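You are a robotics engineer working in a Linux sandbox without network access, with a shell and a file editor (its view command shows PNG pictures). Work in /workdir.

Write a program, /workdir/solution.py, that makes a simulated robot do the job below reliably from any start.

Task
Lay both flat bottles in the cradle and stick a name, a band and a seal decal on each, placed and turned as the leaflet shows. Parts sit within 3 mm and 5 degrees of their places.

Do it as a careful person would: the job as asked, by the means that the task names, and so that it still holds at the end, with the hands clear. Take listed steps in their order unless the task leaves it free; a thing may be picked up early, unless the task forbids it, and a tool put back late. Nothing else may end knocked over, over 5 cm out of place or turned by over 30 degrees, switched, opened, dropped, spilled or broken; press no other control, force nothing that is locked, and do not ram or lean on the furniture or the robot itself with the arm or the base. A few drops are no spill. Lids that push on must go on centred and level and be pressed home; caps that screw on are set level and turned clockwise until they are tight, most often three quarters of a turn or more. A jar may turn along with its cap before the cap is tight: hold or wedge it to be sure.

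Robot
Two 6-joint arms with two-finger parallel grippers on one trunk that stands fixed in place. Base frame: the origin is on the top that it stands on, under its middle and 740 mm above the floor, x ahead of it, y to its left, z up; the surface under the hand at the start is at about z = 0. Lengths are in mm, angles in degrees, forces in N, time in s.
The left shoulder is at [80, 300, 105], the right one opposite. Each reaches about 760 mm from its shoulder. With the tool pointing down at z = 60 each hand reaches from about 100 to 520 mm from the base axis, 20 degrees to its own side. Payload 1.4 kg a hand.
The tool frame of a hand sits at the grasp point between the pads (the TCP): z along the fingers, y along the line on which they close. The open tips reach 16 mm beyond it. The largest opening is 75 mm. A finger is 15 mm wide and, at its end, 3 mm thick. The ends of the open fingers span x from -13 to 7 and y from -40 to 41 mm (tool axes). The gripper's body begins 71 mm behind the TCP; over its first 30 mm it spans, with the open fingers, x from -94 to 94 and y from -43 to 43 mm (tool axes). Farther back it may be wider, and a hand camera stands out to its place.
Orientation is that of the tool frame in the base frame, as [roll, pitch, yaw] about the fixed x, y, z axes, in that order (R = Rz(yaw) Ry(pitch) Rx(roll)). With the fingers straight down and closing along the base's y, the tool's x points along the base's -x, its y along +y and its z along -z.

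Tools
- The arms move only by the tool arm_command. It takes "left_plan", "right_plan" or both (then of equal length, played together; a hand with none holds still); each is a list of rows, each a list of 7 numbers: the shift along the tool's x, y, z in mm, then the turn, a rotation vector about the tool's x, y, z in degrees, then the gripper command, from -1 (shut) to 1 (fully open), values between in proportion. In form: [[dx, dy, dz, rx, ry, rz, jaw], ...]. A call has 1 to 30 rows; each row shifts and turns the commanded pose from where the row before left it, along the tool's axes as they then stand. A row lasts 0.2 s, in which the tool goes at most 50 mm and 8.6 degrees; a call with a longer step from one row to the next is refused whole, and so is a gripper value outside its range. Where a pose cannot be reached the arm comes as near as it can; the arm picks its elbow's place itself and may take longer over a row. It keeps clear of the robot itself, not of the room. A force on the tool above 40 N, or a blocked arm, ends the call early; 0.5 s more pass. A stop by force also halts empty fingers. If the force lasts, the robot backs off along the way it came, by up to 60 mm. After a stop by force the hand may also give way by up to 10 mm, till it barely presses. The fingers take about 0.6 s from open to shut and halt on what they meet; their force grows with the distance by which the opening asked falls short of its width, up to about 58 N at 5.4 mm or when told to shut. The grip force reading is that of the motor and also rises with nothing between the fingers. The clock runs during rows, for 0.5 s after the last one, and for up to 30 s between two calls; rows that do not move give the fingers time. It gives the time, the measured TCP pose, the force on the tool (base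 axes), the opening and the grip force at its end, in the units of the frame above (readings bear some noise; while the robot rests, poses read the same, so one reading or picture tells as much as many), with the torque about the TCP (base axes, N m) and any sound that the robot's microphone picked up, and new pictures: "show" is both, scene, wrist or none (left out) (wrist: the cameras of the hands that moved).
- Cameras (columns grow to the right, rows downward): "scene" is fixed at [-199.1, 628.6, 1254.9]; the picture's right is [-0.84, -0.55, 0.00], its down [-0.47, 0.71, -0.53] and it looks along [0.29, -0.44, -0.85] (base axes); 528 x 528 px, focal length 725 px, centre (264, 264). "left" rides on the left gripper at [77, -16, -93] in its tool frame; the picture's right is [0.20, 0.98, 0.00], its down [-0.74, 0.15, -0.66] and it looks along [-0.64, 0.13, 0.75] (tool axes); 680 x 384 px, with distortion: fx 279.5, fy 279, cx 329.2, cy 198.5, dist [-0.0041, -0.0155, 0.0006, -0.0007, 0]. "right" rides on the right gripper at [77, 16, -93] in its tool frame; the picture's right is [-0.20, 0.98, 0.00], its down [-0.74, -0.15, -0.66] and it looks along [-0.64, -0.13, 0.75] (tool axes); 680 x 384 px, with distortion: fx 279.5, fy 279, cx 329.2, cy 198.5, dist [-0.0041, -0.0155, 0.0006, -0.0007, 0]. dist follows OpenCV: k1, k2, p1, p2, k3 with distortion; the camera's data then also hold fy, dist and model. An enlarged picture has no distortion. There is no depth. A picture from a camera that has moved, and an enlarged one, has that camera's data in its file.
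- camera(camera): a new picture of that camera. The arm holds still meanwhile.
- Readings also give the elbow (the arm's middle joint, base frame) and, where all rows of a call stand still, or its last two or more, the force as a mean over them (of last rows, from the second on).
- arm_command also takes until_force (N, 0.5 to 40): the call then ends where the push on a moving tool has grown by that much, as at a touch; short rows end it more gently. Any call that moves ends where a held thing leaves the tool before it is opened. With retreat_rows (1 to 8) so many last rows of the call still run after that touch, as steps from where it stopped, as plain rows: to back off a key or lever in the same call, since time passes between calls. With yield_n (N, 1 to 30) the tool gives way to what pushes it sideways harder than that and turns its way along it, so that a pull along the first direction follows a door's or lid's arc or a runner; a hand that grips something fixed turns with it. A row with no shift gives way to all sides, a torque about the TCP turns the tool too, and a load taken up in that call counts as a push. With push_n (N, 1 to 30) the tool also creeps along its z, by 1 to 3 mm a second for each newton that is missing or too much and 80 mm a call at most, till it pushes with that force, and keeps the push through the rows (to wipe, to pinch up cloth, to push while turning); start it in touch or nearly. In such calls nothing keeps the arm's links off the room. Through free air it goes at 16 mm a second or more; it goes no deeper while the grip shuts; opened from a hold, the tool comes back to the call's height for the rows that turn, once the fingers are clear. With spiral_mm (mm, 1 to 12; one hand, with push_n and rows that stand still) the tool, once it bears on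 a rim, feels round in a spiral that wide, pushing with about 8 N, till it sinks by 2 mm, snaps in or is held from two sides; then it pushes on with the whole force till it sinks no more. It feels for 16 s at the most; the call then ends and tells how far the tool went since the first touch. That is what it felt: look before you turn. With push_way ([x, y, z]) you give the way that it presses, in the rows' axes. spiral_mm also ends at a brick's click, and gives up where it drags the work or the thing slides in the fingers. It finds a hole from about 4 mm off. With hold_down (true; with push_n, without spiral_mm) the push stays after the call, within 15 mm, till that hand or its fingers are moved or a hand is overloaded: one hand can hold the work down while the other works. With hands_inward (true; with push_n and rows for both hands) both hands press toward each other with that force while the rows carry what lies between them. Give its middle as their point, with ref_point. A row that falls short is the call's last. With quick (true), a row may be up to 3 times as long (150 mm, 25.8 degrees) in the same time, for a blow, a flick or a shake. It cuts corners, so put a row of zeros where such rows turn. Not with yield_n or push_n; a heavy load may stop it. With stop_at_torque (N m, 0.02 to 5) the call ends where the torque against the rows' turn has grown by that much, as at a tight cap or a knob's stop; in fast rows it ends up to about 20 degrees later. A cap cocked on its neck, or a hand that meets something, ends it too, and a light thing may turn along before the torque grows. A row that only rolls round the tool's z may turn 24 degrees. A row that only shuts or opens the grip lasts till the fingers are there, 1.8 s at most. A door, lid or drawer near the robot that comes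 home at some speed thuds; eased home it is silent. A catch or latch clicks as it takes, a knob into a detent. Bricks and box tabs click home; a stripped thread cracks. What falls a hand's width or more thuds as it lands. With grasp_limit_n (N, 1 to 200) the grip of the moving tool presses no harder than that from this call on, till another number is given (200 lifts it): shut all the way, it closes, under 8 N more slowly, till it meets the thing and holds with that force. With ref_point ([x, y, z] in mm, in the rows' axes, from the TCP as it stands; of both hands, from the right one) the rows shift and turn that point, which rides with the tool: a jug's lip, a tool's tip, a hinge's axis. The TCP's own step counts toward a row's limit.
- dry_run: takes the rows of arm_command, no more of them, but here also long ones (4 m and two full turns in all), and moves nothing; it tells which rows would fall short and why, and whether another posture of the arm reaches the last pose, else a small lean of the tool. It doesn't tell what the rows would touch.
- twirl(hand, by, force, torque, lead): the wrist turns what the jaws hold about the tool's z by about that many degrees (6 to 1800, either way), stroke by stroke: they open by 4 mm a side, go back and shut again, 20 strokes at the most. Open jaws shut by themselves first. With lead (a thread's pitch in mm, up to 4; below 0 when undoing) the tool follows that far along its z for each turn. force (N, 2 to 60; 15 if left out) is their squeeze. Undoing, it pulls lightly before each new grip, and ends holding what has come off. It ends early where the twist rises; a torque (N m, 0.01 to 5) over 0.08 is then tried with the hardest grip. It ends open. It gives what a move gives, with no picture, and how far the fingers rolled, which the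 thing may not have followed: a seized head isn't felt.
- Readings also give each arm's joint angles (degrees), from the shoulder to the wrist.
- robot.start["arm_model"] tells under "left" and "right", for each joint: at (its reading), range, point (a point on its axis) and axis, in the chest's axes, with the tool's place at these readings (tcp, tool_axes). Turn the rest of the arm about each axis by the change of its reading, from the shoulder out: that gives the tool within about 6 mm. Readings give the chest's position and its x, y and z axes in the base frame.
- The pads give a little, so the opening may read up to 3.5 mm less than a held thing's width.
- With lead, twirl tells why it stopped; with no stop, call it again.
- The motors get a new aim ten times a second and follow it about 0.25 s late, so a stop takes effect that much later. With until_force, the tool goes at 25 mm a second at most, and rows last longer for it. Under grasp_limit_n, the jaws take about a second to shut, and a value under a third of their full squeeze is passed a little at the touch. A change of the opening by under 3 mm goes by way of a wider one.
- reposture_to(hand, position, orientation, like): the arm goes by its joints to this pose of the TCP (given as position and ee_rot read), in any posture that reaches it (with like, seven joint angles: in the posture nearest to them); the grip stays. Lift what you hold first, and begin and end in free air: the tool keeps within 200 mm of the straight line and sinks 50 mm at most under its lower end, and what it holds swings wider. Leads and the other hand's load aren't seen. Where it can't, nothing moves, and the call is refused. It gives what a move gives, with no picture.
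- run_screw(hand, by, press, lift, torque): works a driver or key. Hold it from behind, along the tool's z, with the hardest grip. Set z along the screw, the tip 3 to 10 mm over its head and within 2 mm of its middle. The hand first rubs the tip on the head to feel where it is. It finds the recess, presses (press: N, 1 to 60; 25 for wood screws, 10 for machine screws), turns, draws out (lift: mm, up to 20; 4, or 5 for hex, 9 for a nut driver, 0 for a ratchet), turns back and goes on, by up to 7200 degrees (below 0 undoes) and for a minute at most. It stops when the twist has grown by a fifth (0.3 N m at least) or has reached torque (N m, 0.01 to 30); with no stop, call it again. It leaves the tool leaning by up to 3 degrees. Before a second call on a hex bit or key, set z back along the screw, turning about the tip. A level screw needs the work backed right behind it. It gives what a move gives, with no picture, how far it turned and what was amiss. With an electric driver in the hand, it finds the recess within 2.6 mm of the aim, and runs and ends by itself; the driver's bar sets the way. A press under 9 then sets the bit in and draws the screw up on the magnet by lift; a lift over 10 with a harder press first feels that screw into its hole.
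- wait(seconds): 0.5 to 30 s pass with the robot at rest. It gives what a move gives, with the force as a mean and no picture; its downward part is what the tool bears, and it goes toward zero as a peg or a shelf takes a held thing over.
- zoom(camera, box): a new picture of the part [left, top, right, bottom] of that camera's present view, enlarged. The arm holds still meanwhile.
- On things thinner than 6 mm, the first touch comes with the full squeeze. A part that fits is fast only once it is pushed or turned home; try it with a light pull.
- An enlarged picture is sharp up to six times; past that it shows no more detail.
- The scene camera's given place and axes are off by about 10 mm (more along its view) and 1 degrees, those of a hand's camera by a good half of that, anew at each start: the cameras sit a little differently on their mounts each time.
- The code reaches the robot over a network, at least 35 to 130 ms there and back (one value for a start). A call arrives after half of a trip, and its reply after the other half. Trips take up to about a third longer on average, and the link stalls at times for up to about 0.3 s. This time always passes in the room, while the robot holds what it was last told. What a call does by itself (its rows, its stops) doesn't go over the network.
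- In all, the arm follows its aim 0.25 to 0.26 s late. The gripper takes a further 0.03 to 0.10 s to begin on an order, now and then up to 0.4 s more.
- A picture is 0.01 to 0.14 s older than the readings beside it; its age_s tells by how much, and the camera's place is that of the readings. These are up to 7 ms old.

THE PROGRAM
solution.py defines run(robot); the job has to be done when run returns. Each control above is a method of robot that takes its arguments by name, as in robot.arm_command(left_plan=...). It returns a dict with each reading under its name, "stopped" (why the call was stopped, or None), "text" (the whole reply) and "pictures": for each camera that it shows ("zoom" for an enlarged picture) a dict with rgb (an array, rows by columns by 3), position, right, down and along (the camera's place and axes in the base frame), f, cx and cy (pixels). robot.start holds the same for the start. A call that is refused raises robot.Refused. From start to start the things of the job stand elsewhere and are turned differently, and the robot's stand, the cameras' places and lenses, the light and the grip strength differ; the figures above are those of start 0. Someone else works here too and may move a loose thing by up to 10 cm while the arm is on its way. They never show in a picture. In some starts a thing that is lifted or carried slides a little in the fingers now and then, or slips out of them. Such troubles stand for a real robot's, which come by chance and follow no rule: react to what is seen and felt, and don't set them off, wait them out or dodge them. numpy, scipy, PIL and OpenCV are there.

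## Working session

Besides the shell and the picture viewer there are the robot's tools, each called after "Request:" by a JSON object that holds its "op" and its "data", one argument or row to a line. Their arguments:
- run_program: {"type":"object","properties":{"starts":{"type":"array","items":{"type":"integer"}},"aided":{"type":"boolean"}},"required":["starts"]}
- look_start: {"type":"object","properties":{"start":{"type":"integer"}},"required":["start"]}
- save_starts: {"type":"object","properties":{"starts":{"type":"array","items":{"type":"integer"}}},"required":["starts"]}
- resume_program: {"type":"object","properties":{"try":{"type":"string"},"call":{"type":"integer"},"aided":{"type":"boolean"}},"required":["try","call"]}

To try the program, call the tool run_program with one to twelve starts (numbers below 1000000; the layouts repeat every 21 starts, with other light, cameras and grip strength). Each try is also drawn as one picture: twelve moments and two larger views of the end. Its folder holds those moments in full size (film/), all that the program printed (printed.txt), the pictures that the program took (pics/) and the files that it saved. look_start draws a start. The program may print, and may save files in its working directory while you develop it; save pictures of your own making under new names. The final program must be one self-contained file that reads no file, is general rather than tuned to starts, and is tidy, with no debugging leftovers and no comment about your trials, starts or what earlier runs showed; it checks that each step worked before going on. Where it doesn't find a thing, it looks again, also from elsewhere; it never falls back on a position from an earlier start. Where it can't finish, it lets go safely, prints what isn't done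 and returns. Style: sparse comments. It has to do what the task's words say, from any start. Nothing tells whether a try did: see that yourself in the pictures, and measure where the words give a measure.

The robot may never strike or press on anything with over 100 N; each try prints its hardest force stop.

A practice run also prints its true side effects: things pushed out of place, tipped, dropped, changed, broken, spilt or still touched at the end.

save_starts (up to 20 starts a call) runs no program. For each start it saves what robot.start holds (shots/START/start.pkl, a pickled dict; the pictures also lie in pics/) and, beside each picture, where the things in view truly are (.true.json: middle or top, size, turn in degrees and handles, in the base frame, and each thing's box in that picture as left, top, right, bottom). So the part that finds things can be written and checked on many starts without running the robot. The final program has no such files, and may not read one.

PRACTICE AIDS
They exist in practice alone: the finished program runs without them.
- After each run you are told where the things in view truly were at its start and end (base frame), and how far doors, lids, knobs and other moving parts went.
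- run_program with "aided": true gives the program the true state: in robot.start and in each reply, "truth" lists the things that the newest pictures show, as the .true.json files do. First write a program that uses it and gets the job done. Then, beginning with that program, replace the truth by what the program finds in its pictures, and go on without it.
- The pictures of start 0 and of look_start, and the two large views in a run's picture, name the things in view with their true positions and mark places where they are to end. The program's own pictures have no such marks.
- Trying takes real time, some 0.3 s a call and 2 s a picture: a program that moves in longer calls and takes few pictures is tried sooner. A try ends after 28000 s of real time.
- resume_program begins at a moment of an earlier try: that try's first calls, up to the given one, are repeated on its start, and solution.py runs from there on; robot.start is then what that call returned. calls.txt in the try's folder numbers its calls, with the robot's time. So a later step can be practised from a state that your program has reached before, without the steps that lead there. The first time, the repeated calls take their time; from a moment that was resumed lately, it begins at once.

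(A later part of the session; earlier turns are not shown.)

```bash
cd /workdir; cat dev/devtools.py; cat tmp/common.py; cat go.sh mk.sh tmp/l.sh; grep -h "^V \| V " runs/124_*/log.txt runs/124_*/printed.txt | head -50; head -c 600 runs/124_start31/printed.txt; grep -n "Steep" runs/124_start31/solution.py
```

```text
_log = []
_ctr = [None]


def note(*a):
    if __name__ == "builtins" or globals().get("OFFLINE"):
        return print(*a)
    with open("log.txt", "a") as f:
        print(_ctr[0].n if _ctr[0] else "", *a, file=f)
    if str(a[0]).startswith("TROUBLE"):
        print(_ctr[0].n if _ctr[0] else "", *a)


def overlay(E, v, reach=3):
    B = E.belief
    im = v.rgb[..., ::-1].copy()
    for s, p, n, uv in B.contours(v, [s for k in E.things(v.stance.hand) for s in E.solids(k)], B.x):
        off, st = find_edges(colour_map(v, s.colour), uv, n, reach, s.least)
        for u, o, t in zip(uv, off, st):
            cv2.circle(im, tuple((u * 16).round().astype(int)), 14, (0, 255, 0) if t > 0 and abs(o) < 1.1 else (0, 255, 255) if t > 0 else (255, 0, 255), -1, cv2.LINE_AA, 4)
    return im


def keep(name, rgb):
    import os
    os.makedirs("ov", exist_ok=True)
    cv2.imwrite("ov/%03d%s.jpg" % (_ctr[0].n if _ctr[0] else 0, name), np.clip(rgb, 0, 255).astype(np.uint8)[..., ::-1] if rgb.ndim == 3 else np.clip(rgb, 0, 255).astype(np.uint8))


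def _update(self, view, keys=None, _f=Eyes.update):
    out = _f(self, view, keys)
    if _ctr[0]:
        keep("", overlay(self, view)[..., ::-1])
    return out


Eyes.update = _update


def dump(name, obj):
    import pickle

    class P(pickle.Pickler):
        def persistent_id(self, o):
            return o.__name__ if isinstance(o, type) and o in (Belief, View, Stance, globals().get("Pinch"), globals().get("Grasp"), globals().get("Print"), globals().get("Hold"), globals().get("Push")) else None
    with open(name + ".pkl", "wb") as f:
        P(f).dump(obj)


def undump(path):
    import pickle

    class U(pickle.Unpickler):
        def persistent_load(self, n):
            return globals()[n]
    out = U(open(path, "rb")).load()
    if isinstance(out[1], dict) and ("left", "backlash") not in out[1]["belief"].at:
        for h in SIDE:
            out[1]["belief"].set((h, "backlash"), (0.01, 0.22, 0.01, 0.12, 0.12, 0.01))
    return out


class Counter:
    def __init__(self, robot, n=0):
        self._r, self.n, self.truth = robot, n, {}
        _ctr[0] = self

    def __getattr__(self, k):
        a = getattr(self._r, k)
        if k in ("start", "Refused"):
            return a

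        def f(**kw):
            self.n += 1
            with open("args.txt", "a") as out:
                print(repr((self.n, k, kw)), file=out)
            r = a(**kw)
            self.truth = r.get("truth") or self.truth
            return r
        return f


def checkpoint(job, name):
    job.reply = job.robot.wait(seconds=0.5)
    d = {k: v for k, v in job.__dict__.items() if k not in ("robot", "reply")}
    dump(name, (job.robot.n, d))
    note("CHECKPOINT", name, job.robot.n, "t", job.reply["t"])


def snapshot(job, name, *extra):
    if NOSNAP:
        return
    d = {k: v for k, v in job.__dict__.items() if k not in ("robot", "reply")}
    dump("%s_%d" % (name, job.robot.n), (job.robot.n, dict(d, extra=extra)))


def restore(cls, robot, path):
    n, d = undump(path)
    job = cls.__new__(cls)
    job.__dict__.update(d)
    job.robot, job.reply = Counter(robot, n), robot.start
    return job


def truth(job, word):
    return [(t["name"][:10], t["centre"], t["yaw"], t["tilt"]) for t in job.robot.truth if word in t["name"] and "carton" not in t["name"]]


def relative(job, decal):
    """True offset of a decal from its place on the bottle, in the decal's axes."""
    T = job.robot.truth
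    b = [t for t in T if "bottle" in t["name"]]
    d = [t for t in T if decal[0] in t["name"] and "carton" not in t["name"]]
    if not b or not d:
        return None
    P = job.on_bottle(decal)[:2, 3]
    b, d = (min(l, key=lambda t: np.linalg.norm(t["centre"][:2] - P)) for l in (b, d))
    D = inv(flat_pose(*b["centre"][:2], b["yaw"] + 90) @ flat_pose(DECALS[decal[0]].along, 0, DECALS[decal[0]].turn)) @ flat_pose(*d["centre"][:2], d["yaw"] + 90 * (decal[0] == "name"))
    return (D[:2, 3].round(1).tolist(), round(yaw_of(D)), d["centre"][2], d["tilt"]) if np.linalg.norm(D[:2, 3]) < 40 else None


np.set_printoptions(precision=2, suppress=True, linewidth=170)
NOSNAP=[]
class Dev(Labeller):
    def spy(self,tag,decal,h):
        v=self.shoot(h,apply(self.tool(h),[TIP+(i,j,k) for i in (-30,30) for j in (-25,25) for k in (-15,30)]))
        t=[x for x in truth(self,decal[0])]; p=self.tool(h)[:3,3]; t=min(t,key=lambda x:np.linalg.norm(np.array(x[1])-p)) if t else None
        keep('spy_'+tag,v.rgb); note('spy',tag,t and (np.array(t[1]).astype(int).tolist(),t[2],t[3]),'gap',self.opening(h),'tip',apply(self.tool(h),TIP).round(1),'F',self.reply[h+'_ft_force'])
def resume(robot,path):
    J=restore(Dev,robot,path)
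    for h in SIDE:
        if h not in J.holding: J.cmd[h]=J.q(h); J.resync(h)
    return J
def release(J,decal,P,press,gap=6):
    h,kind=P.hand,decal[0]; F=fold_frame(J.on_bottle(decal),kind)
    if press: J.bear(h,press); J.spy('pressed',decal,h)
    J.grip(h,gap); J.spy('open',decal,h); del J.holding[h]
    T=J.tool(h); z=apply(inv(F)@T,TIP)[2]
    T=shifted(T,*(F[:3,:3]@(-DECALS[kind].flap-4,0,max(0,6-z))))
    J.glide(h,[T],2); J.spy('off',decal,h)
    J.glide(h,[shifted(T,z=25)],5); J.update(J.shoot(h)); J.spy('end',decal,h); J.measure(h,decal,J.on_bottle(decal))
def attach(robot,path):
    J=restore(Dev,robot,path)
    for h in SIDE: J.cmd[h]=J.q(h); J.gap[h]=J.opening(h) if J.opening(h)>1 else 0
    J.adrift=set(); return J
def tr(J,decal,h):
    r=J.robot.zoom(camera=h,box=[250,150,420,246]); t=truth(J,decal[0]); p=J.tool(h)[:3,3]
    t=min(t,key=lambda x:np.linalg.norm(np.array(x[1])-p)) if t else None
    return t and (np.array(t[1]).astype(int).tolist(),t[2],t[3])
def creep(J,decal,h,d,n,tag=''):
    F=fold_frame(J.on_bottle(decal),decal[0])
    for k in range(n):
        T=shifted(forward(h,J.cmd[h]),*(F[:3,:3]@np.array(d,float))); q=inverse(h,T); J.send(h,[(q+J.cmd[h])/2,q,q,q])
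        lag=F[:3,:3].T@tip_error(forward(h,J.q(h)),forward(h,J.cmd[h]))[:3]
        note('creep',tag,'tip',apply(inv(F)@J.tool(h),TIP).round(1),'lag',lag.round(1),(J.cmd[h]-J.q(h)).round(1),'F',(F[:3,:3].T@J.reply[h+'_ft_force']).round(1),tr(J,decal,h))

def side_view(J,h,point,dirs,dist=120,margin=20):
    eye=OTHER[h]; mount=J.belief.mount(eye); rng=np.random.default_rng(2); opts=[]
    space=J.space(eye,other=J.body(h)+(0,0,0,22)); mask=finger_mask(J.lens[eye],mount,J.gap[eye],4)
    for _ in range(9000):
        d0=np.array(dirs[rng.integers(len(dirs))],float); d0/=np.linalg.norm(d0)
        d=d0+rng.normal(0,0.25,3); d/=np.linalg.norm(d); far=rng.uniform(0.9,1.8)
        x=np.cross(-d,(0,0,1)); x/=np.linalg.norm(x); D=np.c_[x,np.cross(-d,x),-d]
        R=D@rot('z',rng.uniform(0,360))@rot('x',rng.uniform(-28,10))@rot('y',rng.uniform(-35,35))
        C=pose(R,point+d*far*dist); q=inverse(eye,C@inv(mount))
        if joint_room(q)>4:
            uv=J.lens[eye].pixel(apply(inv(C),point+np.array([(i,j,k) for i in (-20,20) for j in (-10,10) for k in (0,20)])))
            if (J.lens[eye].inside(uv,10)&(sample(mask,uv)<0.5)).all(): opts.append((math.degrees(math.acos(d@d0))+20*far,C))
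    for c,C in sorted(opts,key=lambda o:o[0]):
        q=J.belief.joints(eye,C@inv(mount))
        if joint_room(q)>3 and space.clearance(q)>margin:
            note('side view',c,C[:3,3]-point); J.travel(eye,q,False); J.update(J.shoot(eye)); return
    note('no side view')
def side(J,tag,decal,h,a=34):
    v=J.shoot(OTHER[h],patch(J.on_bottle(decal)@pose(None,(-6,0,0)),a,12,6)); keep('side_'+tag,v.rgb)
    t=truth(J,decal[0]); p=J.tool(h)[:3,3]; t=min(t,key=lambda x:np.linalg.norm(np.array(x[1])-p)) if t else None
    F=fold_frame(J.on_bottle(decal),decal[0]); f=J.prints[decal].find(v,inv(J.belief.camera(v))@J.on_bottle(decal),held=True,reach=12)
    note('side',tag,t and (np.array(t[1]).astype(int).tolist(),t[2],t[3]),'gap',J.opening(h),'tip',apply(inv(F)@J.tool(h),TIP).round(1),'seen',round(f[0],2),f[1],round(f[2],1))
def step(J,decal,h,d,n,tag='',pic=True):
    F=fold_frame(J.on_bottle(decal),decal[0])
    for k in range(n):
        T=shifted(forward(h,J.cmd[h]),*(F[:3,:3]@np.array(d,float))); q=inverse(h,T); J.send(h,[(q+J.cmd[h])/2,q,q,q])
        if pic: side(J,'%s%d'%(tag,k),decal,h); note('      F',(F[:3,:3].T@J.reply[h+'_ft_force']).round(1))
def variant():
    n=int(open('/workdir/tmp/variant').read()); open('/workdir/tmp/variant','w').write(str(n+1)); note('VARIANT',n); return n
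cd /workdir; sed 's/^def run(/def run0(/' tmp/exp0.py | cat tmp/common.py - > tmp/exp.py
cat >> tmp/exp.py <<'F'
def run(robot):
    import traceback
    try: run0(robot)
    except Exception as e:
        print('EXC',repr(e)[:200],[(f.name,f.lineno) for f in traceback.extract_tb(e.__traceback__)][-4:])
F
sh mk.sh; python -c "import solution"
cd /workdir; for f in kin room cam edge things prints belief move eyes plan scout bottles feeders decals $EXTRA devtools; do cat dev/$f.py; done > solution.py; cat tmp/exp.py >> solution.py; python -m pyflakes solution.py 2>/dev/null | head
d=$(ls -d runs/$1* | tail -1); awk -v a=${2:-0} -v b=${3:-99999} '$1>=a && $1<=b' $d/log.txt | grep -v "${4:- fit\|settle\|print\|bear\|lead\|detect}" | sed "s/\[('.*//; s/np.float64//g; s/('\([a-z]*\)', '\(.\)[a-z]*')/\1-\2/g; s/  */ /g" | cut -c1-160
Trouble with the left band: it isn't to be seen on the bottle
Not done: the left band isn't in its place.
calls 756 [('nl', [-1.0, 0.0], 0), ('nr', [0.0, -1.0], -1), ('bl', 0, 0), ('br', [3.0, 0.0], 0), ('sl', [1.0, 1.0], 0), ('sr', [0.0, 1.0], 0)]
2538:class Steep(Labeller):
2560:    J=Steep(Counter(robot)); J.vr=np.random.default_rng(int(robot.start['pictures']['left']['rgb'].sum()))
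```

```bash
cd /workdir; for s in 31 36 49 38; do echo == $s; grep " pin \|Pinch\|let go\|TROUBLE" runs/124_start$s/log.txt | sed 's/np.float64//g' | cut -c1-170; done
```

```text
== 31
198 ('name', 'left') 11.3 Pinch(hand='left', flip=0, skew=0, pick=50, lay=70)
232 pin 16 ((13.706786596936517), (24, 330, 330, (15.893213403063484), 24.916827599847608, 0.0))
242 let go [-3.96 11.14] 8.2 26 12 [-9.59  9.09] [[-10.7, 8.4], [-13.8, 5.2], [-16.1, 1.4], [-24.0, 1.0]]
278 ('name', 'right') 15.218064487933876 Pinch(hand='right', flip=1, skew=0, pick=40, lay=65)
308 pin 18 ((22.561718618584475), (36, 30, 240, (22.134902619309855), 15.687936940931777, (16.32343723716895)))
315 let go [-5.2  10.46] 8.3 26 11 [-10.09   8.18] [[-11.3, 7.3], [-13.6, 4.6], [-15.4, 1.6], [-24.0, 1.1]]
350 ('band', 'left') 0.4 Pinch(hand='left', flip=1, skew=0, pick=45, lay=50)
383 pin 71 ((11.228325744122838), (12, 330, 0, (14.728154046799837), 26.995791290529382, (2.312959581845348)))
397 let go [-5.79  3.76] 8.3 33 9 [-9.24  0.86] [[-9.2, 0.9], [-9.2, 0.9], [-9.2, 0.9], [-18.7, 0.9]]
420 ('band', 'right') 8.35 Pinch(hand='left', flip=1, skew=-15, pick=40, lay=50)
469 pin 61 ((15.539663747536883), (24, 240, 0, (14.50516953243659), 28.997176805794254, (0.8896665599469422)))
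476 let go [0.14 5.74] 12.6 58 9 [-3.31  2.84] [[-5.5, 2.8], [-5.5, 2.8], [-5.5, 2.8], [-18.7, 2.8]]
511 ('seal', 'left') 1.9175296809266797 Pinch(hand='left', flip=1, skew=0, pick=45, lay=55)
544 pin 66 ((18.064592813196267), (24, 270, 0, (12.97136311933788), 46.87322205627892, (2.8719118650682915)))
551 let go [-2.87  3.93] 8.1 40 9 [-6.56  1.35] [[-6.6, 1.4], [-6.6, 1.4], [-6.6, 1.4], [-16.7, 1.4]]
586 ('seal', 'right') 18.241643707877746 Pinch(hand='left', flip=1, skew=-15, pick=35, lay=50)
626 pin 87 ((12.336054473037475), (12, 210, 330, (16.661559562492997), 31.12426831420089, (8.395228071060941)))
633 let go [-4.16  4.37] 6.7 38 9 [-7.61  1.47] [[-7.6, 1.5], [-7.6, 1.5], [-7.6, 1.5], [-16.7, 1.5]]
== 36
176 ('name', 'left') 14.139600316680543 Pinch(hand='right', flip=1, skew=0, pick=40, lay=55)
214 pin 26 ((3.8848464671223546), (0, 0, 30, (21.040671775900556), 22.63140657757755, (7.769692934244709)))
223 let go [-5.46  9.95] 8.9 26 9 [-9.14  7.37] [[-12.1, 4.8], [-13.0, 3.4], [-13.8, 1.9], [-24.0, 1.4]]
259 ('name', 'right') 15.71874704810556 Pinch(hand='right', flip=1, skew=0, pick=40, lay=65)
298 pin 6 ((17.133727656015772), (36, 60, 270, (17.266272343984227), 44.62708066419714, 0.0))
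308 let go [-4.2   9.67] 9.5 29 11 [-9.12  7.37] [[-10.9, 6.3], [-12.8, 4.1], [-14.4, 1.6], [-24.0, 1.1]]
343 ('band', 'left') 52.9089805678245 Pinch(hand='right', flip=1, skew=0, pick=35, lay=90)
386 pin 0 []
386 let go [-0.25  2.78] 11.9 56 12 [-6.24  2.78] [[-6.2, 2.8], [-7.1, 2.1], [-8.7, 1.1], [-18.7, 0.3]]
418 ('band', 'right') 3.5463240083269683 Pinch(hand='left', flip=1, skew=0, pick=40, lay=50)
467 pin 61 ((8.717588013784908), (12, 240, 180, (16.082411986215092), 23.251975360995175, 0.0))
476 let go [-3.58  3.35] 9.8 38 9 [-7.03  0.46] [[-7.3, 0.5], [-7.3, 0.5], [-7.3, 0.5], [-18.7, 0.5]]
511 ('seal', 'left') 42.72038489986296 Pinch(hand='right', flip=1, skew=0, pick=45, lay=90)
562 TROUBLE ('seal', 'left') the decal can't be seen on the bottle
602 TROUBLE ('seal', 'left') the decal can't be seen on the bottle
636 TROUBLE ('seal', 'left') the decal can't be seen on the bottle
673 TROUBLE ('seal', 'left') the decal can't be seen on the bottle
710 TROUBLE ('seal', 'left') the decal can't be seen on the bottle
748 TROUBLE ('seal', 'left') the decal can't be seen on the bottle
806 TROUBLE ('seal', 'left') the decal can't be seen on the bottle
838 TROUBLE ('seal', 'left') the decal can't be seen on the bottle
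846 let go [-3.82  3.88] 7.3 33 9 [-7.   0.7] [[-7.3, 0.7], [-7.3, 0.7], [-7.3, 0.7], [-16.7, 0.7]]
855 ('seal', 'right') 6.192578974161302 Pinch(hand='left', flip=0, skew=0, pick=45, lay=50)
914 pin 72 ((10.392836890446148), (12, 300, 0, (14.407163109553853), 25.393118251923838, 0.0))
924 let go [-4.74  5.7 ] 5.9 29 9 [-8.19  2.8 ] [[-8.2, 2.4], [-8.2, 2.2], [-8.3, 2.1], [-16.7, 1.6]]
== 49
199 ('name', 'left') 19.92804761052673 Pinch(hand='right', flip=1, skew=0, pick=55, lay=65)
237 pin 25 ((7.164778326652289), (12, 30, 30, (18.38045308462579), 24.453937940126067, (1.4904628225561538)))
246 let go [-5.56 11.76] 7.0 22 11 [-10.33   9.54] [[-11.9, 8.5], [-14.6, 5.2], [-16.5, 1.5], [-24.0, 1.1]]
281 ('name', 'right') 7.955368814021557 Pinch(hand='right', flip=1, skew=0, pick=40, lay=65)
317 pin 16 ((11.487217935800505), (12, 30, 30, (16.02680653845792), 16.39449138532561, 5.428048948516846))
325 let go [-3.95  7.51] 11.5 35 11 [-8.73  5.28] [[-10.0, 4.4], [-11.2, 3.1], [-12.2, 1.7], [-24.0, 1.1]]
362 ('band', 'left') 65.18157077014747 Pinch(hand='right', flip=1, skew=0, pick=55, lay=85)
396 pin 0 []
396 let go [-1.67  9.52] 5.1 22 13 [-8.14  8.95] [[-8.1, 8.9], [-10.9, 5.8], [-14.1, 0.9], [-18.7, 0.5]]
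428 ('band', 'right') 4.734419065564566 Pinch(hand='left', flip=1, skew=0, pick=40, lay=55)
470 pin 62 ((16.69210682530398), (24, 270, 0, (17.7827682265504), 29.078765190427816, (9.749750103708752)))
477 let go [-4.48  6.43] 6.9 29 9 [-8.16  3.85] [[-8.9, 3.3], [-9.3, 2.6], [-9.7, 1.9], [-18.7, 1.4]]
512 ('seal', 'left') 45.44838698045432 Pinch(hand='right', flip=0, skew=30, pick=45, lay=75)
552 pin 0 []
552 let go [-2.47  8.82] 3.5 34 9 [-6.82  7.66] [[-6.9, 7.7], [-8.8, 6.2], [-10.4, 4.3], [-16.7, 3.7]]
585 ('seal', 'right') 9.05 Pinch(hand='left', flip=1, skew=-15, pick=35, lay=50)
623 pin 91 ((16.49152385579003), (12, 210, 330, (14.26559281736829), 30.937944337009213, (11.914233346316642)))
630 let go [-2.56  3.28] 8.8 49 9 [-6.01  0.38] [[-6.2, 0.4], [-6.2, 0.4], [-6.2, 0.4], [-16.7, 0.4]]
== 38
196 ('name', 'left') 8.518182764789506 Pinch(hand='left', flip=0, skew=0, pick=45, lay=65)
236 pin 15 ((7.1767294051633606), (12, 330, 330, (19.132766506030123), 24.22242452450992, 3.0189918223869654))
244 let go [-6.21 10.67] 7.7 24 11 [-11.06   8.4 ] [[-11.6, 7.9], [-14.0, 4.9], [-15.9, 1.6], [-24.0, 1.1]]
279 ('name', 'right') 20.60031632938345 Pinch(hand='right', flip=1, skew=0, pick=40, lay=65)
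328 pin 14 ((17.561125058811772), (24, 30, 30, (19.000587585849136), 20.09811648950553, (13.923425289321813)))
336 let go [-4.58  9.83] 9.2 28 11 [-9.5   7.53] [[-11.0, 6.5], [-13.0, 4.2], [-14.6, 1.6], [-24.0, 1.1]]
376 ('band', 'left') 1.7215182913421758 Pinch(hand='left', flip=0, skew=0, pick=50, lay=50)
409 pin 92 ((5.594330080872847), (12, 300, 0, (19.205669919127153), 32.99983969981345, 0.0))
416 let go [-6.8   6.35] 5.7 24 9 [-10.25   3.46] [[-10.2, 3.5], [-10.3, 2.7], [-10.7, 2.0], [-18.7, 1.6]]
451 ('band', 'right') 5.22783840305375 Pinch(hand='left', flip=1, skew=0, pick=35, lay=55)
505 pin 41 ((12.187614262274192), (12, 270, 0, (14.643442190104267), 25.50509500676108, (4.0621129047569156)))
523 let go [-3.48  4.11] 9.3 38 9 [-7.17  1.53] [[-7.5, 1.4], [-7.5, 1.4], [-7.5, 1.4], [-18.7, 1.4]]
558 ('seal', 'left') 5.35 Pinch(hand='left', flip=0, skew=15, pick=40, lay=50)
589 pin 70 ((11.938260598814193), (12, 240, 0, (12.861739401185808), 34.99508520791299, 0.0))
596 let go [-2.35  2.81] 9.5 52 9 [-5.8  -0.08] [[-5.8, -0.1], [-5.8, -0.1], [-5.8, -0.1], [-16.7, -0.1]]
631 ('seal', 'right') 9.373280559633452 Pinch(hand='left', flip=0, skew=0, pick=45, lay=50)
673 pin 69 ((10.455036685138893), (12, 300, 0, (14.344963314861108), 25.382762459228445, 0.0))
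680 let go [-3.51  3.75] 8.1 38 9 [-6.96  0.85] [[-7.0, 0.9], [-7.0, 0.9], [-7.0, 0.9], [-16.7, 0.9]]
```

```bash
cd /workdir; cat dev/bottles.py dev/scout.py
```

```text
# ---------------------------------------------------------------- the bottles

BOTTLE_BALLS = np.array([(x, y, 17, 19) for x in range(-72, 60, 22) for y in (-13, 13)] + [(75, 0, 17, 16)], float)


class Loader(Scout):
    """Lays the bottles in the cradle."""

    def seat_error(self, side):
        D = inv(self.seat(side)) @ self.belief.thing(("bottle", side))
        return np.r_[D[:3, 3], yaw_of(D)]

    def seated(self, side, slack=1.0):
        self.locate(("bottle", side))
        note("seat error", side, self.seat_error(side))
        return (np.abs(self.seat_error(side)) < np.array([2, 2, 1, 2]) * slack).all()

    def load(self, side, slack=0.9):
        """Brings a bottle to its seat; one that only lies too far forward in its bed is pushed home."""
        key, failed = ("bottle", side), []
        for attempt in range(7):
            try:
                if self.seated(side, slack + attempt / 15):
                    return True
                grasp, source = self.choose_grasp(key, self.seat(side), failed), self.belief.thing(key)
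                bedded = (np.abs(self.seat_error(side) - (7, 0, 0, 0)) < (10, 3, 1, 3)).all()
                try:
                    self.take_bottle(key, grasp)
                    if not bedded:
                        self.carry(grasp.hand, lambda: self.seat(side), self.check_hold)
                    self.set_down(key, grasp.hand, self.seat(side))
                except Trouble as trouble:
                    note("TROUBLE", trouble)
                    failed.append(grasp)
                    if grasp.hand in self.holding and self.opening(grasp.hand) > 50:
                        self.carry(grasp.hand, lambda: source, lambda h: None)
                        self.set_down(key, grasp.hand, source)
                    raise
            except Trouble as trouble:
                note("TROUBLE", trouble)
                self.free_hands()
        raise Trouble("it won't lie in the cradle")

    def take_bottle(self, key, grasp):
        h, held = grasp.hand, ("held", grasp.hand)

        def goal(z=0.0):
            return shifted(self.grasp_pose(self.belief.thing(key), grasp), z=z)

        self.park(OTHER[h])
        self.grip(h, 75)
        self.travel_to(h, goal(HOVER))
        for height in (HOVER, HOVER, 0):
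            self.reach(h, goal(height), 6, 1.5, 3)
            if not self.confirm(self.shoot(h), key):
                raise Trouble("the bottle isn't where it was")
        if self.reach(h, goal(), 4, 1.5, 4) > 4:
            raise Trouble("the hand doesn't get down to the bottle")
        self.grip(h, 0, grasp_limit_n=200)
        if not 52 < self.opening(h) < 61:
            raise Trouble("the bottle wasn't grasped")
        seen, aimed = inv(self.tool(h)) @ self.belief.thing(key), inv(self.grasp_pose(np.eye(4), grasp))
        x, _, z = (inv(aimed) @ seen)[:3, 3]
        self.belief.rest[held] = aimed @ pose(None, (x, 0, z))
        self.belief.set(held, (1.5, 0.4, 1.5, 0.6, 1.5, 0.6))
        self.belief.rest[key] = 0.0
        self.belief.forget(key)
        self.holding[h] = key, placed(self.belief.thing(held), BOTTLE_BALLS)

    def check_hold(self, h):
        """Looks where the bottle sits in the fingers, and where the hand is."""
        view, held = self.shoot(h), ("held", h)
        for slide in (0.5, 4, 10):
            if self.opening(h) < 50:
                break
            self.belief.loosen(held, (slide, 0.05, slide, 0.05, slide, 0.05))
            if held in self.update(view)[0]:
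                note("held", self.belief.x[self.belief.at[held]])
                self.holding[h][1][:] = placed(self.belief.thing(held), BOTTLE_BALLS)
                return
        raise Trouble("the bottle isn't held as it should be")

    def carry(self, h, place, check):
        """Lifts the held bottle and brings it to just above a place."""
        def goal(x, z):
            return place() @ pose(None, (x, 0, z)) @ inv(self.belief.thing(("held", h)))

        if not self.glide(h, [shifted(self.tool(h), z=HOVER)], 8):
            raise Trouble("the bottle couldn't be lifted")
        check(h)
        self.travel_to(h, goal(3, HOVER))
        for x, z, tol in ((3, HOVER - 10, 2), (3, 22, 0.9), (1, 3, 0.9)):
            check(h)
            self.reach(h, goal(x, z), 4, tol, 5)
        check(h)

    def set_down(self, key, h, place):
        """Lowers the held bottle, draws it back against the stop at its heel, and lets go."""
        B, held = self.belief, ("held", h)
        self.reach(h, place @ inv(B.thing(held)), 2, 0.8, 5)
        self.glide(h, [place @ pose(None, (-1.5, 0, 0)) @ inv(B.thing(held))], 1)
        T = self.tool(h) @ B.thing(held)
        self.grip(h, 75)
        del self.holding[h]
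        B.forget(held)
        B.set(key, (1.5, 1.5, 1), (T[0, 3], T[1, 3], yaw_of(T)))
        B.rest[key] = float(place[2, 3])
        self.glide(h, [shifted(self.tool(h), z=HOVER)], 8)

    def free_hands(self):
        """Rises from wherever a step has failed; only a decal is kept hold of."""
        for h in SIDE:
            if h in self.holding and self.holding[h][0][0] == "bottle":
                self.grip(h, 75)
                del self.holding[h]
                self.belief.forget(("held", h))
            for _ in range(6):
                if self.space(h).clearance(self.q(h)) > 15:
                    break
                try:
                    self.glide(h, [shifted(self.tool(h), z=12)], 6)
                except Trouble:
                    break


# ---------------------------------------------------------------- going about and looking round

def area(x, y, a=130, b=130):
    return patch(flat_pose(x, y, 0), a, b)


class Scout(Planner):
    """Moves the arms through the room, one at a time, and finds the things."""

    def travel(self, h, goal, alone=True):
        if alone:
            self.park(OTHER[h])
        if h in self.adrift:
            self.cmd[h] = self.q(h)
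        for margin in (22.0, 12.0):
            way = self.space(h).path(self.cmd[h], goal, margin)
            if way is not None:
                if not self.follow(h, way):
                    raise Trouble("the %s arm was stopped on its way" % h)
                return
        raise Trouble("there is no free way for the %s arm" % h)

    def travel_to(self, h, T, alone=True):
        q = self.belief.joints(h, T)
        if joint_room(q) < 0.5:
            raise Trouble("a pose is out of reach")
        self.travel(h, q, alone)
        self.resync(h)

    def park(self, h):
        if np.abs(self.q(h) - PARK).max() > 5:
            self.travel(h, PARK, False)

    def look_at(self, points, dist, hands=SIDE, steep=50, away=()):
        options = [self.viewpoint(h, points, dist, steep, away) for h in hands]
        _, h, q = min(options, key=lambda o: o[0] + 15 * (np.abs(self.q(o[1]) - PARK).max() < 5))
        if q is None:
            raise Trouble("there is no place to look from")
        self.travel(h, q)
        return self.shoot(h)

    def scan(self, view, keys=THINGS):
        self.update(self.prepare(view))
        for key in keys:
            if key not in self.belief.known:
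                self.detect(view, key)

    def replay(self, views):
        for view in views:
            self.belief.moved(view.stance.hand, 90)
            self.scan(view)

    def survey(self):
        for h in SIDE:
            self.follow(h, [self.cmd[h], np.array([self.cmd[h][0], -12, 93, 83, 90, 0])])
            self.park(h)
        views = {}
        for h, s in SIDE.items():
            areas = [area(160, 470 * s, 110, 70), area(280, 380 * s), area(250, 200 * s), area(230, 30 * s, 150)]
            views[h] = [self.look_at(points, 330, [h]) for points in areas]
            while not self.find_fingers(views[h]):
                if len(views[h]) > 7:
                    raise Trouble("the %s fingers can't be made out" % h)
                views[h].append(self.look_at(area(280, self.rng.uniform(100, 450) * s, 60, 60), 260, [h]))
            self.replay(views[h][::-1])
        self.find_leaflet(views["left"] + views["right"])
        for key in THINGS:
            if key not in self.belief.known:
                self.search(key)
        for h in ("right", "left"):
            places = []
            for _ in range(2):
                views[h].append(self.look_at(self.extent(CRADLE), 230, [h], away=places))
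                self.update(views[h][-1])
                places.append(views[h][-1].told[:3, 3])
        self.belief.doubt(0.08)
        for h in ("right", "left"):
            self.find_fingers(views[h])
            self.replay(views[h])

    def search(self, key, near=None):
        self.belief.forget(key)
        s = SIDE.get(key[-1], 0)
        areas = [area(270, 350 * s), area(160, 470 * s, 110, 90), area(240, 180 * s), area(340, 480 * s), area(200, 40 * s)]
        places = []
        for points in ([] if near is None else [area(*near)]) + areas * 2:
            view = self.look_at(points, 330, away=places)
            self.scan(view, [key])
            if key in self.belief.known:
                return view
            places.append(view.told[:3, 3])
        raise Trouble("the %s can't be found" % " ".join(key[::-1]))

    def locate(self, key, hands=SIDE, away=()):
        """Takes a close look at a thing, and looks for it anew if it isn't where it was."""
        for _ in range(3):
            if key not in self.belief.known:
                self.search(key)
            view = self.look_at(self.extent(key), 200, hands, 40, away)
            if self.confirm(view, key):
                return view
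            away = [*away, view.told[:3, 3]]
            if key not in self.belief.known:
                self.search(key, self.belief.thing(key)[:2, 3])
        raise Trouble("the %s can't be made out" % " ".join(key[::-1]))

    def confirm(self, view, key):
        found, missed = self.update(view)
        if key in missed and key != CRADLE:
            self.belief.forget(key)
            self.detect(view, key)
        return key in found

    def expect(self, h, key):
        """A look on the way to a thing. A thing that has moved ends the step; a poor view of it doesn't."""
        view, before = self.shoot(h), self.belief.thing(key)
        if key in self.update(view)[1]:
            self.detect(view, key)
            if np.any(np.array(apart(before, self.belief.thing(key))) > 5):
                raise Trouble("the %s has moved" % key[0])
            return False
        return True
```

```bash
cd /workdir; cat dev/eyes.py; cat runs/124_start43/printed.txt | head -30; sh tmp/l.sh 124_start43 0 200 'settle\|print\|bear\|lead' | head -90
```

```text
# ---------------------------------------------------------------- looking

class Eyes(Arms):
    """Finds the things and keeps the belief up to date."""

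    def __init__(self, robot):
        super().__init__(robot)
        self.slots = {(kind, side): (side, flat_pose(*d.on_feeder, 0, LINER_Z + 0.3))
                      for kind, d in DECALS.items() for side in SIDE}
        self.holding, self.leaflet, self.rng = {}, None, np.random.default_rng(0)

    def things(self, h=None):
        return [k for k in THINGS + [("held", h)] if k in self.belief.known]

    def solids(self, key):
        if key == CRADLE:
            return cradle_solids([side for side in SIDE if not self.belief.rest.get(("bottle", side))])
        if key[0] == "feeder":
            return feeder_solids(key, self.stock(key[1]))
        return [Solid(key, BOTTLE, "red", 18, 16 if key[0] == "bottle" and self.belief.rest[key] else -1)]

    def stock(self, side):
        return [(kind, T) for (kind, _), (feeder, T) in self.slots.items() if feeder == side]

    def seat(self, side):
        return self.belief.thing(CRADLE) @ pose(None, (SEAT_X, SIDE[side] * BED_Y, SEAT_Z))

    def body(self, h):
        return arm_balls(h, self.q(h), hand_balls(h, self.opening(h)))

    def shoot(self, h, points=None):
        """A picture from a hand's camera; an enlarged one of the points, if there are any."""
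        if points is None:
            picture = self.robot.camera(camera=h)["pictures"][h]
        else:
            lens = self.lens[h]
            uv = lens.pixel(apply(inv(self.tool(h) @ self.belief.mount(h)), points))
            size = lens.size * np.clip((np.ptp(uv, axis=0) / lens.size).max(), 0.25, 0.9)
            corner = np.clip((uv.min(0) + uv.max(0) - size) / 2, 0, lens.size - size)
            picture = self.robot.zoom(camera=h, box=[int(v) for v in (*corner, *(corner + size))])["pictures"]["zoom"]
        view = View(picture, self.stance(h))
        view.balls = np.r_[MAST, self.body(OTHER[h]), self.body(h)[:12]]
        return self.prepare(view)

    def prepare(self, view):
        h = view.stance.hand
        view.mask = finger_mask(view, self.belief.mount(h), view.stance.gap)
        view.screens = [(key, b) for key in self.things(h) for b in screens_of(key)]
        return view

    def accept(self, fit):
        self.belief.x, self.belief.P = fit.x, fit.P

    def find_fingers(self, views):
        """The camera's place on the hand, from the fingers' outline against the brighter backgrounds."""
        h, view = views[0].stance.hand, copy.copy(views[0])
        grey = np.sort([v.rgb.mean(2) for v in views], 0)[-2].astype(np.float32)
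        view.maps = {"dark": -cv2.GaussianBlur(np.minimum(grey, np.median(grey[:190])), (0, 0), 0.6)}
        fit = self.belief.fit(view, finger_solids(h, view.stance.gap))
        good, tried, _ = fit.hits.get(("fingers", h), (0, 1, 0))
        note("fingers", h, good, tried, fit.x[self.belief.at[h, "mount"]])
        if good > 0.7 * tried:
            self.accept(fit)
        return good > 0.7 * tried

    def agree(self, view, keys):
        """Fits things to a picture; where they agree poorly, tries whether the arm is farther off than usual."""
        solids, loose = [s for key in keys for s in self.solids(key)], copy.deepcopy(self.belief)
        fit = self.belief.fit(view, solids)
        good, tried = np.sum([n[:2] for n in fit.hits.values()] + [(0, 0)], 0)
        if tried >= 60 and (good < 0.55 * tried or fit.surprise > 25):
            loose.loosen((view.stance.hand, "now"), 0.6)
            other = loose.fit(view, solids)
            note("  loose", good, tried, round(fit.surprise, 1), sum(n.good for n in other.hits.values()), round(other.surprise, 1))
            if sum(n.good for n in other.hits.values()) > max(0.55 * tried, good * (1.2 if fit.surprise < 25 else 0.95)):
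                return other
        return fit

    def update(self, view, keys=None):
        """Fits the known things to a picture. Gives those that were confirmed and those that were missed."""
        keys, missed = self.things(view.stance.hand) if keys is None else keys, set()
        for key in keys:
            self.belief.loosen(key, 0.04)
        while keys:
            fit = self.agree(view, keys)
            share = {key: min(n.good / n.tried, 1.5 * n.weakest) for key, n in fit.hits.items() if n.tried >= 12}
            note("  fit", {k: [*v[:2], round(v[2], 2)] for k, v in fit.hits.items()}, round(fit.surprise, 1))
            if not share:
                break
            worst = min(share, key=share.get)
            if share[worst] > 0.3 and fit.surprise < 45:
                if sum(n.good for n in fit.hits.values()) < 25:
                    break
                self.accept(fit)
                return {key for key in share if share[key] >= 0.5 and fit.hits[key].good >= 25}, missed
            keys = [key for key in share if key != worst]
            missed.add(worst)
        return set(), missed

    def region(self, key):
        x, y = PLAN[..., 0], PLAN[..., 1]
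        region = (x > 40) & (x < 460)
        if key != CRADLE:
            middle = self.belief.thing(CRADLE)[1, 3] if CRADLE in self.belief.known else 0.0
            region &= SIDE[key[1]] * (y - middle) > 20
        for other in self.things():
            if other != key and other[0] == key[0]:
                region &= np.linalg.norm(PLAN - self.belief.thing(other)[:2, 3], axis=2) > 70
        return region

    def guesses(self, view, key):
        """Places (x, y, yaw, level) where a thing may be, going by the colours in a picture."""
        z, parts = pattern(key[0], self.stock(key[-1]))
        plan = plan_view(view, self.belief.camera(view), z)
        yaws = range(-180, 180, 5) if key[0] == "feeder" and len(parts) > 2 else range(-90, 90, 5)
        score, (x, y, yaw) = best_match([plan], parts, yaws, self.region(key))
        places = [(x, y, yaw, 0.0)] if score > 0.55 else []
        if key[0] == "bottle" and places:
            places.append((*((x, y) - 26 * rot("z", yaw)[:2, 0]), wrap(yaw + 180), 0.0))
        if key[0] == "bottle" and CRADLE in self.belief.known:
            seat = self.seat(key[1])
            places.append((*seat[:2, 3], yaw_of(seat), SEAT_Z))
        return places

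    def detect(self, view, key):
        """Looks for a thing anywhere in the picture, and takes it into the belief if its edges bear that out."""
        before, best = self.belief, (0.55, self.belief)
        view.screens = [s for s in view.screens if s[0] != key]
        for *place, level in self.guesses(view, key):
            self.belief = copy.deepcopy(before)
            self.belief.set(key, (3.5, 3.5, 2.5), place)
            self.belief.rest[key] = level
            if not level:
                self.belief.attach(view, key)
            fit = self.belief.fit(view, self.solids(key))
            good, tried, weakest = fit.hits.get(key, (0, 1, 0))
            share = min(good / tried, 2 * weakest) - 0.06 * (key[0] == "bottle" and abs(place[2]) > 90)
            note("  detect", key, np.array(place), level, good, tried, round(weakest, 2), fit.x[self.belief.at[key]])
            if good >= 40 and share > best[0]:
                self.accept(fit)
                best = share, self.belief
        self.belief = best[1]
        self.prepare(view)

    def find_leaflet(self, views):
        z, parts = pattern("leaflet")
        plans = [plan_view(v, self.belief.camera(v), z) for v in views]
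        score, place = best_match(plans, parts, range(-30, 31, 3), PLAN[..., 0] > 300)
        note("leaflet", round(score, 2), place)
        self.leaflet = flat_pose(*place) if score > 0.4 else None
539 TROUBLE ('band', 'right') the right bottle can't be made out
545 TROUBLE ('band', 'right') the right bottle can't be made out
553 TROUBLE ('band', 'right') the right bottle can't be made out
559 TROUBLE ('band', 'right') the right bottle can't be made out
567 TROUBLE ('band', 'right') the right bottle can't be made out
698 TROUBLE the right bottle can't be made out
784 TROUBLE ('seal', 'right') the right bottle can't be made out
790 TROUBLE ('seal', 'right') the right bottle can't be made out
796 TROUBLE ('seal', 'right') the right bottle can't be made out
802 TROUBLE ('seal', 'right') the right bottle can't be made out
Both bottles lie in the cradle with their three decals.
calls 876 [('nl', [1.0, -2.0], 0), ('nr', [15.0, -0.1], 180), ('bl', [0.0, 2.0], 0), ('br', 0, 0), ('sl', [1.0, 0.0], 0), ('sr', 0, 0)]
14 fingers left 48 50 [ 2.25 0.85 4.2 -0.08 0.08 -0.28]
14 detect ('cradle',) [159. -39. 0.] 0.0 146 206 0.66 [170.11 -12.24 1.89]
14 detect feeder-l [288. 162. 40.] 0.0 184 202 0.84 [289.73 161.89 38.38]
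14 detect feeder-r [ 333. -240. -10.] 0.0 115 130 0.82 [ 330.97 -238.47 -11.87]
14 detect bottle-l [172.04 57.73 1.77] 26.0 0 39 0.09 [172.04 57.73 1.77]
14 detect bottle-r [ 258. -423. 35.] 0.0 38 57 0.78 [ 253.46 -417.74 34.84]
14 detect bottle-r [ 236.7 -437.91 -145. ] 0.0 46 57 0.9 [ 230.93 -433.22 -145.02]
14 detect bottle-r [176.24 -78.21 1.77] 26.0 0 23 0.19 [176.24 -78.21 1.77]
14 fit {('cradle',): [93, 105, 0.94], feeder-l: [137, 164, 0.83], feeder-r: [94, 102, 0.86], bottle-r: [34, 35, 0.9]} 1.3
14 detect bottle-l [243. 342. 30.] 0.0 75 91 0.85 [241.42 340.96 28.62]
14 detect bottle-l [ 220.48 329. -150. ] 0.0 65 93 0.66 [ 218.52 328.47 -151.41]
14 detect bottle-l [169.87 57.99 0.4 ] 26.0 0 18 0.14 [169.87 57.99 0.4 ]
14 fit {bottle-l: [20, 27, 0.87]} 0.2
14 fit {bottle-l: [37, 43, 0.88]} 0.0
23 fingers right 44 49 [-0.17 -1.89 3.86 0.11 0.05 0.34]
23 fit {('cradle',): [201, 242, 0.78], feeder-l: [73, 84, 0.8], feeder-r: [54, 59, 0.85]} 2.1
23 fit {('cradle',): [153, 174, 0.92], feeder-r: [141, 154, 0.83], bottle-r: [16, 22, 0.7]} 3.0
23 fit {('cradle',): [66, 82, 0.73], feeder-r: [173, 204, 0.82], bottle-r: [56, 73, 0.44]} 1.6
23 fit {('cradle',): [25, 36, 0.89], feeder-r: [2, 3, 0.8], bottle-r: [80, 106, 0.19]} 1.8
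23 fit {('cradle',): [26, 37, 0.44]} 0.8
23 leaflet 0.77 ((399.0), (81.0), -6)
25 fit {('cradle',): [246, 307, 0.74], feeder-l: [91, 103, 0.8]} 1.3
27 fit {('cradle',): [212, 284, 0.69], feeder-l: [75, 95, 0.72], feeder-r: [71, 82, 0.8], bottle-l: [5, 5, 1.0]} 3.4
30 fit {('cradle',): [299, 392, 0.7], feeder-l: [116, 138, 0.76], feeder-r: [33, 45, 0.64], bottle-r: [53, 68, 0.41]} 1.3
32 fit {('cradle',): [315, 384, 0.79], feeder-l: [124, 144, 0.75], feeder-r: [67, 75, 0.88], bottle-r: [22, 25, 1.0]} 3.3
32 fingers right 47 49 [-0.42 -2.55 3.84 -0.23 0.16 0.46]
32 fit {('cradle',): [29, 35, 1.0], bottle-r: [83, 107, 0.57]} 2.6
32 fit {('cradle',): [66, 82, 0.69], feeder-r: [172, 203, 0.82], bottle-r: [61, 73, 0.74]} 1.8
32 fit {('cradle',): [151, 176, 0.91], feeder-r: [141, 154, 0.83], bottle-r: [20, 22, 1.0]} 0.7
32 fit {('cradle',): [203, 245, 0.78], feeder-l: [73, 84, 0.8], feeder-r: [50, 57, 0.85]} 1.4
32 fit {('cradle',): [246, 307, 0.74], feeder-l: [89, 102, 0.79]} 0.5
32 fit {('cradle',): [211, 282, 0.67], feeder-l: [75, 95, 0.75], feeder-r: [71, 82, 0.8], bottle-l: [4, 4, 1.0]} 2.9
32 fingers left 49 50 [ 1.45 1.25 4.18 0.07 0.41 -0.33]
32 fit {bottle-l: [36, 43, 0.88]} 0.0
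32 fit {bottle-l: [20, 27, 0.73]} 0.2
32 fit {('cradle',): [93, 104, 0.91], feeder-l: [138, 165, 0.84], feeder-r: [93, 102, 0.84], bottle-l: [77, 91, 0.85], bottle-r: [33, 35, 1.0]} 0.3
32 fit {('cradle',): [140, 170, 0.74], feeder-l: [181, 202, 0.84], feeder-r: [115, 130, 0.82], bottle-l: [44, 58, 1.0], bottle-r: [44, 57, 0.75]} 0.7
32 fit {('cradle',): [296, 391, 0.72], feeder-l: [116, 137, 0.77], feeder-r: [33, 44, 0.64], bottle-r: [62, 69, 0.95]} 0.3
32 fit {('cradle',): [315, 384, 0.79], feeder-l: [122, 144, 0.74], feeder-r: [67, 75, 0.88], bottle-r: [24, 24, 1.0]} 1.2
34 fit {('cradle',): [142, 172, 0.87], feeder-l: [175, 205, 0.83], bottle-l: [49, 50, 1.0]} 4.4
35 fit {feeder-l: [312, 360, 0.83]} 3.2
37 fit {('cradle',): [107, 164, 0.62], feeder-l: [128, 191, 0.83], bottle-l: [13, 13, 1.0]} 1.9
38 fit {feeder-l: [302, 434, 0.75]} 2.6
40 fit {('cradle',): [1, 1, 1.0], feeder-l: [235, 263, 0.82], bottle-l: [111, 111, 1.0]} 2.7
41 fit {feeder-l: [467, 538, 0.84]} 3.0
44 fit {('cradle',): [134, 172, 0.68], feeder-r: [186, 203, 0.85], bottle-r: [16, 27, 0.49]} 0.3
45 fit {feeder-r: [421, 460, 0.86]} 1.2
47 fit {('cradle',): [1, 4, 0.57], feeder-r: [209, 228, 0.85], bottle-r: [34, 41, 0.8]} 1.3
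48 fit {feeder-r: [430, 464, 0.88]} 2.2
51 fit {bottle-l: [149, 154, 0.93]} 3.0
51 seat error left [ 73.29 282.56 -26. 28.07]
51 grasp (0.0, Grasp(hand='left', flip=0, lean=0, along=-10))
55 try [-1. -0.5 -0.9 0.1 -0.1 0. ]
56 fit {bottle-l: [144, 144, 1.0]} 1.1
57 try [-0.8 -0.4 -1.3 0.1 -0.1 0.1]
58 try [-0.2 0.7 -0.4 0. 0.2 -0.1]
59 fit {bottle-l: [142, 142, 1.0]} 3.7
60 try [-0.6 -0. 0.7 0. 0. -0.2]
61 fit {bottle-l: [159, 162, 0.96]} 2.5
62 try [-1.3 -0. 0.9 0. -0. -0.1]
63 try [-1.7 0.5 -0.1 0.1 -0.2 0.1]
64 try [-0.8 -0.2 -0.1 0. -0.1 -0.1]
67 fit {held-l: [116, 118, 1.0]} 0.2
67 held [ 0.65 0.08 -0.03 -0.04 0.02 0.1 ]
70 fit {('cradle',): [106, 146, 0.69], feeder-l: [31, 48, 0.6], held-l: [116, 118, 1.0]} 1.2
70 held [ 0.62 0.04 -0. -0.05 0.08 0.08]
71 try [ 0.5 -1.6 -4.9 -0.4 0.1 -0.1]
72 try [-0.4 -0.9 -3.4 -0.3 0.2 -0.2]
73 try [ 0.5 0.3 -0.3 0.2 0.4 -0.4]
74 fit {('cradle',): [112, 156, 0.71], feeder-l: [27, 38, 0.67], held-l: [114, 118, 0.99]} 0.8
74 held [ 0.61 0.03 0.02 -0.05 0.07 0.08]
75 try [ 0.7 -0.6 -3. -0.3 0.1 -0.1]
76 try [ 0.6 -2.8 -3.7 -0.4 -0.1 0.1]
77 try [ 0.7 -1. -3.3 -0. 0.1 0.1]
78 try [ 0.1 -0.6 -3.2 -0. 0.1 0.1]
79 try [ 2.4 1. -0.5 0.6 0.4 -0.1]
80 try [ 1.4 0.9 -0.8 0.5 0.3 0. ]
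81 fit {('cradle',): [105, 143, 0.7], feeder-l: [25, 31, 0.88], held-l: [111, 118, 0.97]} 1.8
81 held [ 0.6 0.02 0.08 -0.04 0.06 0.08]
82 try [-0.6 -0.2 -2.6 0. -0. -0. ]
83 try [-0.3 -0.8 -2.6 -0.1 -0. -0. ]
84 try [ 0.1 -0.8 -1.4 0.1 0.1 -0. ]
85 try [ 0.2 -0.7 -1.1 0.1 0.1 -0.1]
86 try [ 0.5 0.5 -0.5 0.4 0.2 -0.1]
87 fit {('cradle',): [93, 109, 0.77], feeder-l: [7, 12, 0.5], held-l: [108, 118, 0.96]} 1.5
87 held [ 0.63 0.01 0.18 -0. 0.01 0.09]
88 try [ 0.6 -0.6 -0.2 0.1 0. -0. ]
89 try [ 0.2 -0.7 0.1 0. 0. -0.1]
94 fit {('cradle',): [67, 102, 0.66], feeder-l: [101, 119, 0.72], bottle-l: [148, 155, 0.93]} 1.1
94 seat error left [0.12 0.11 0. 0.08]
```

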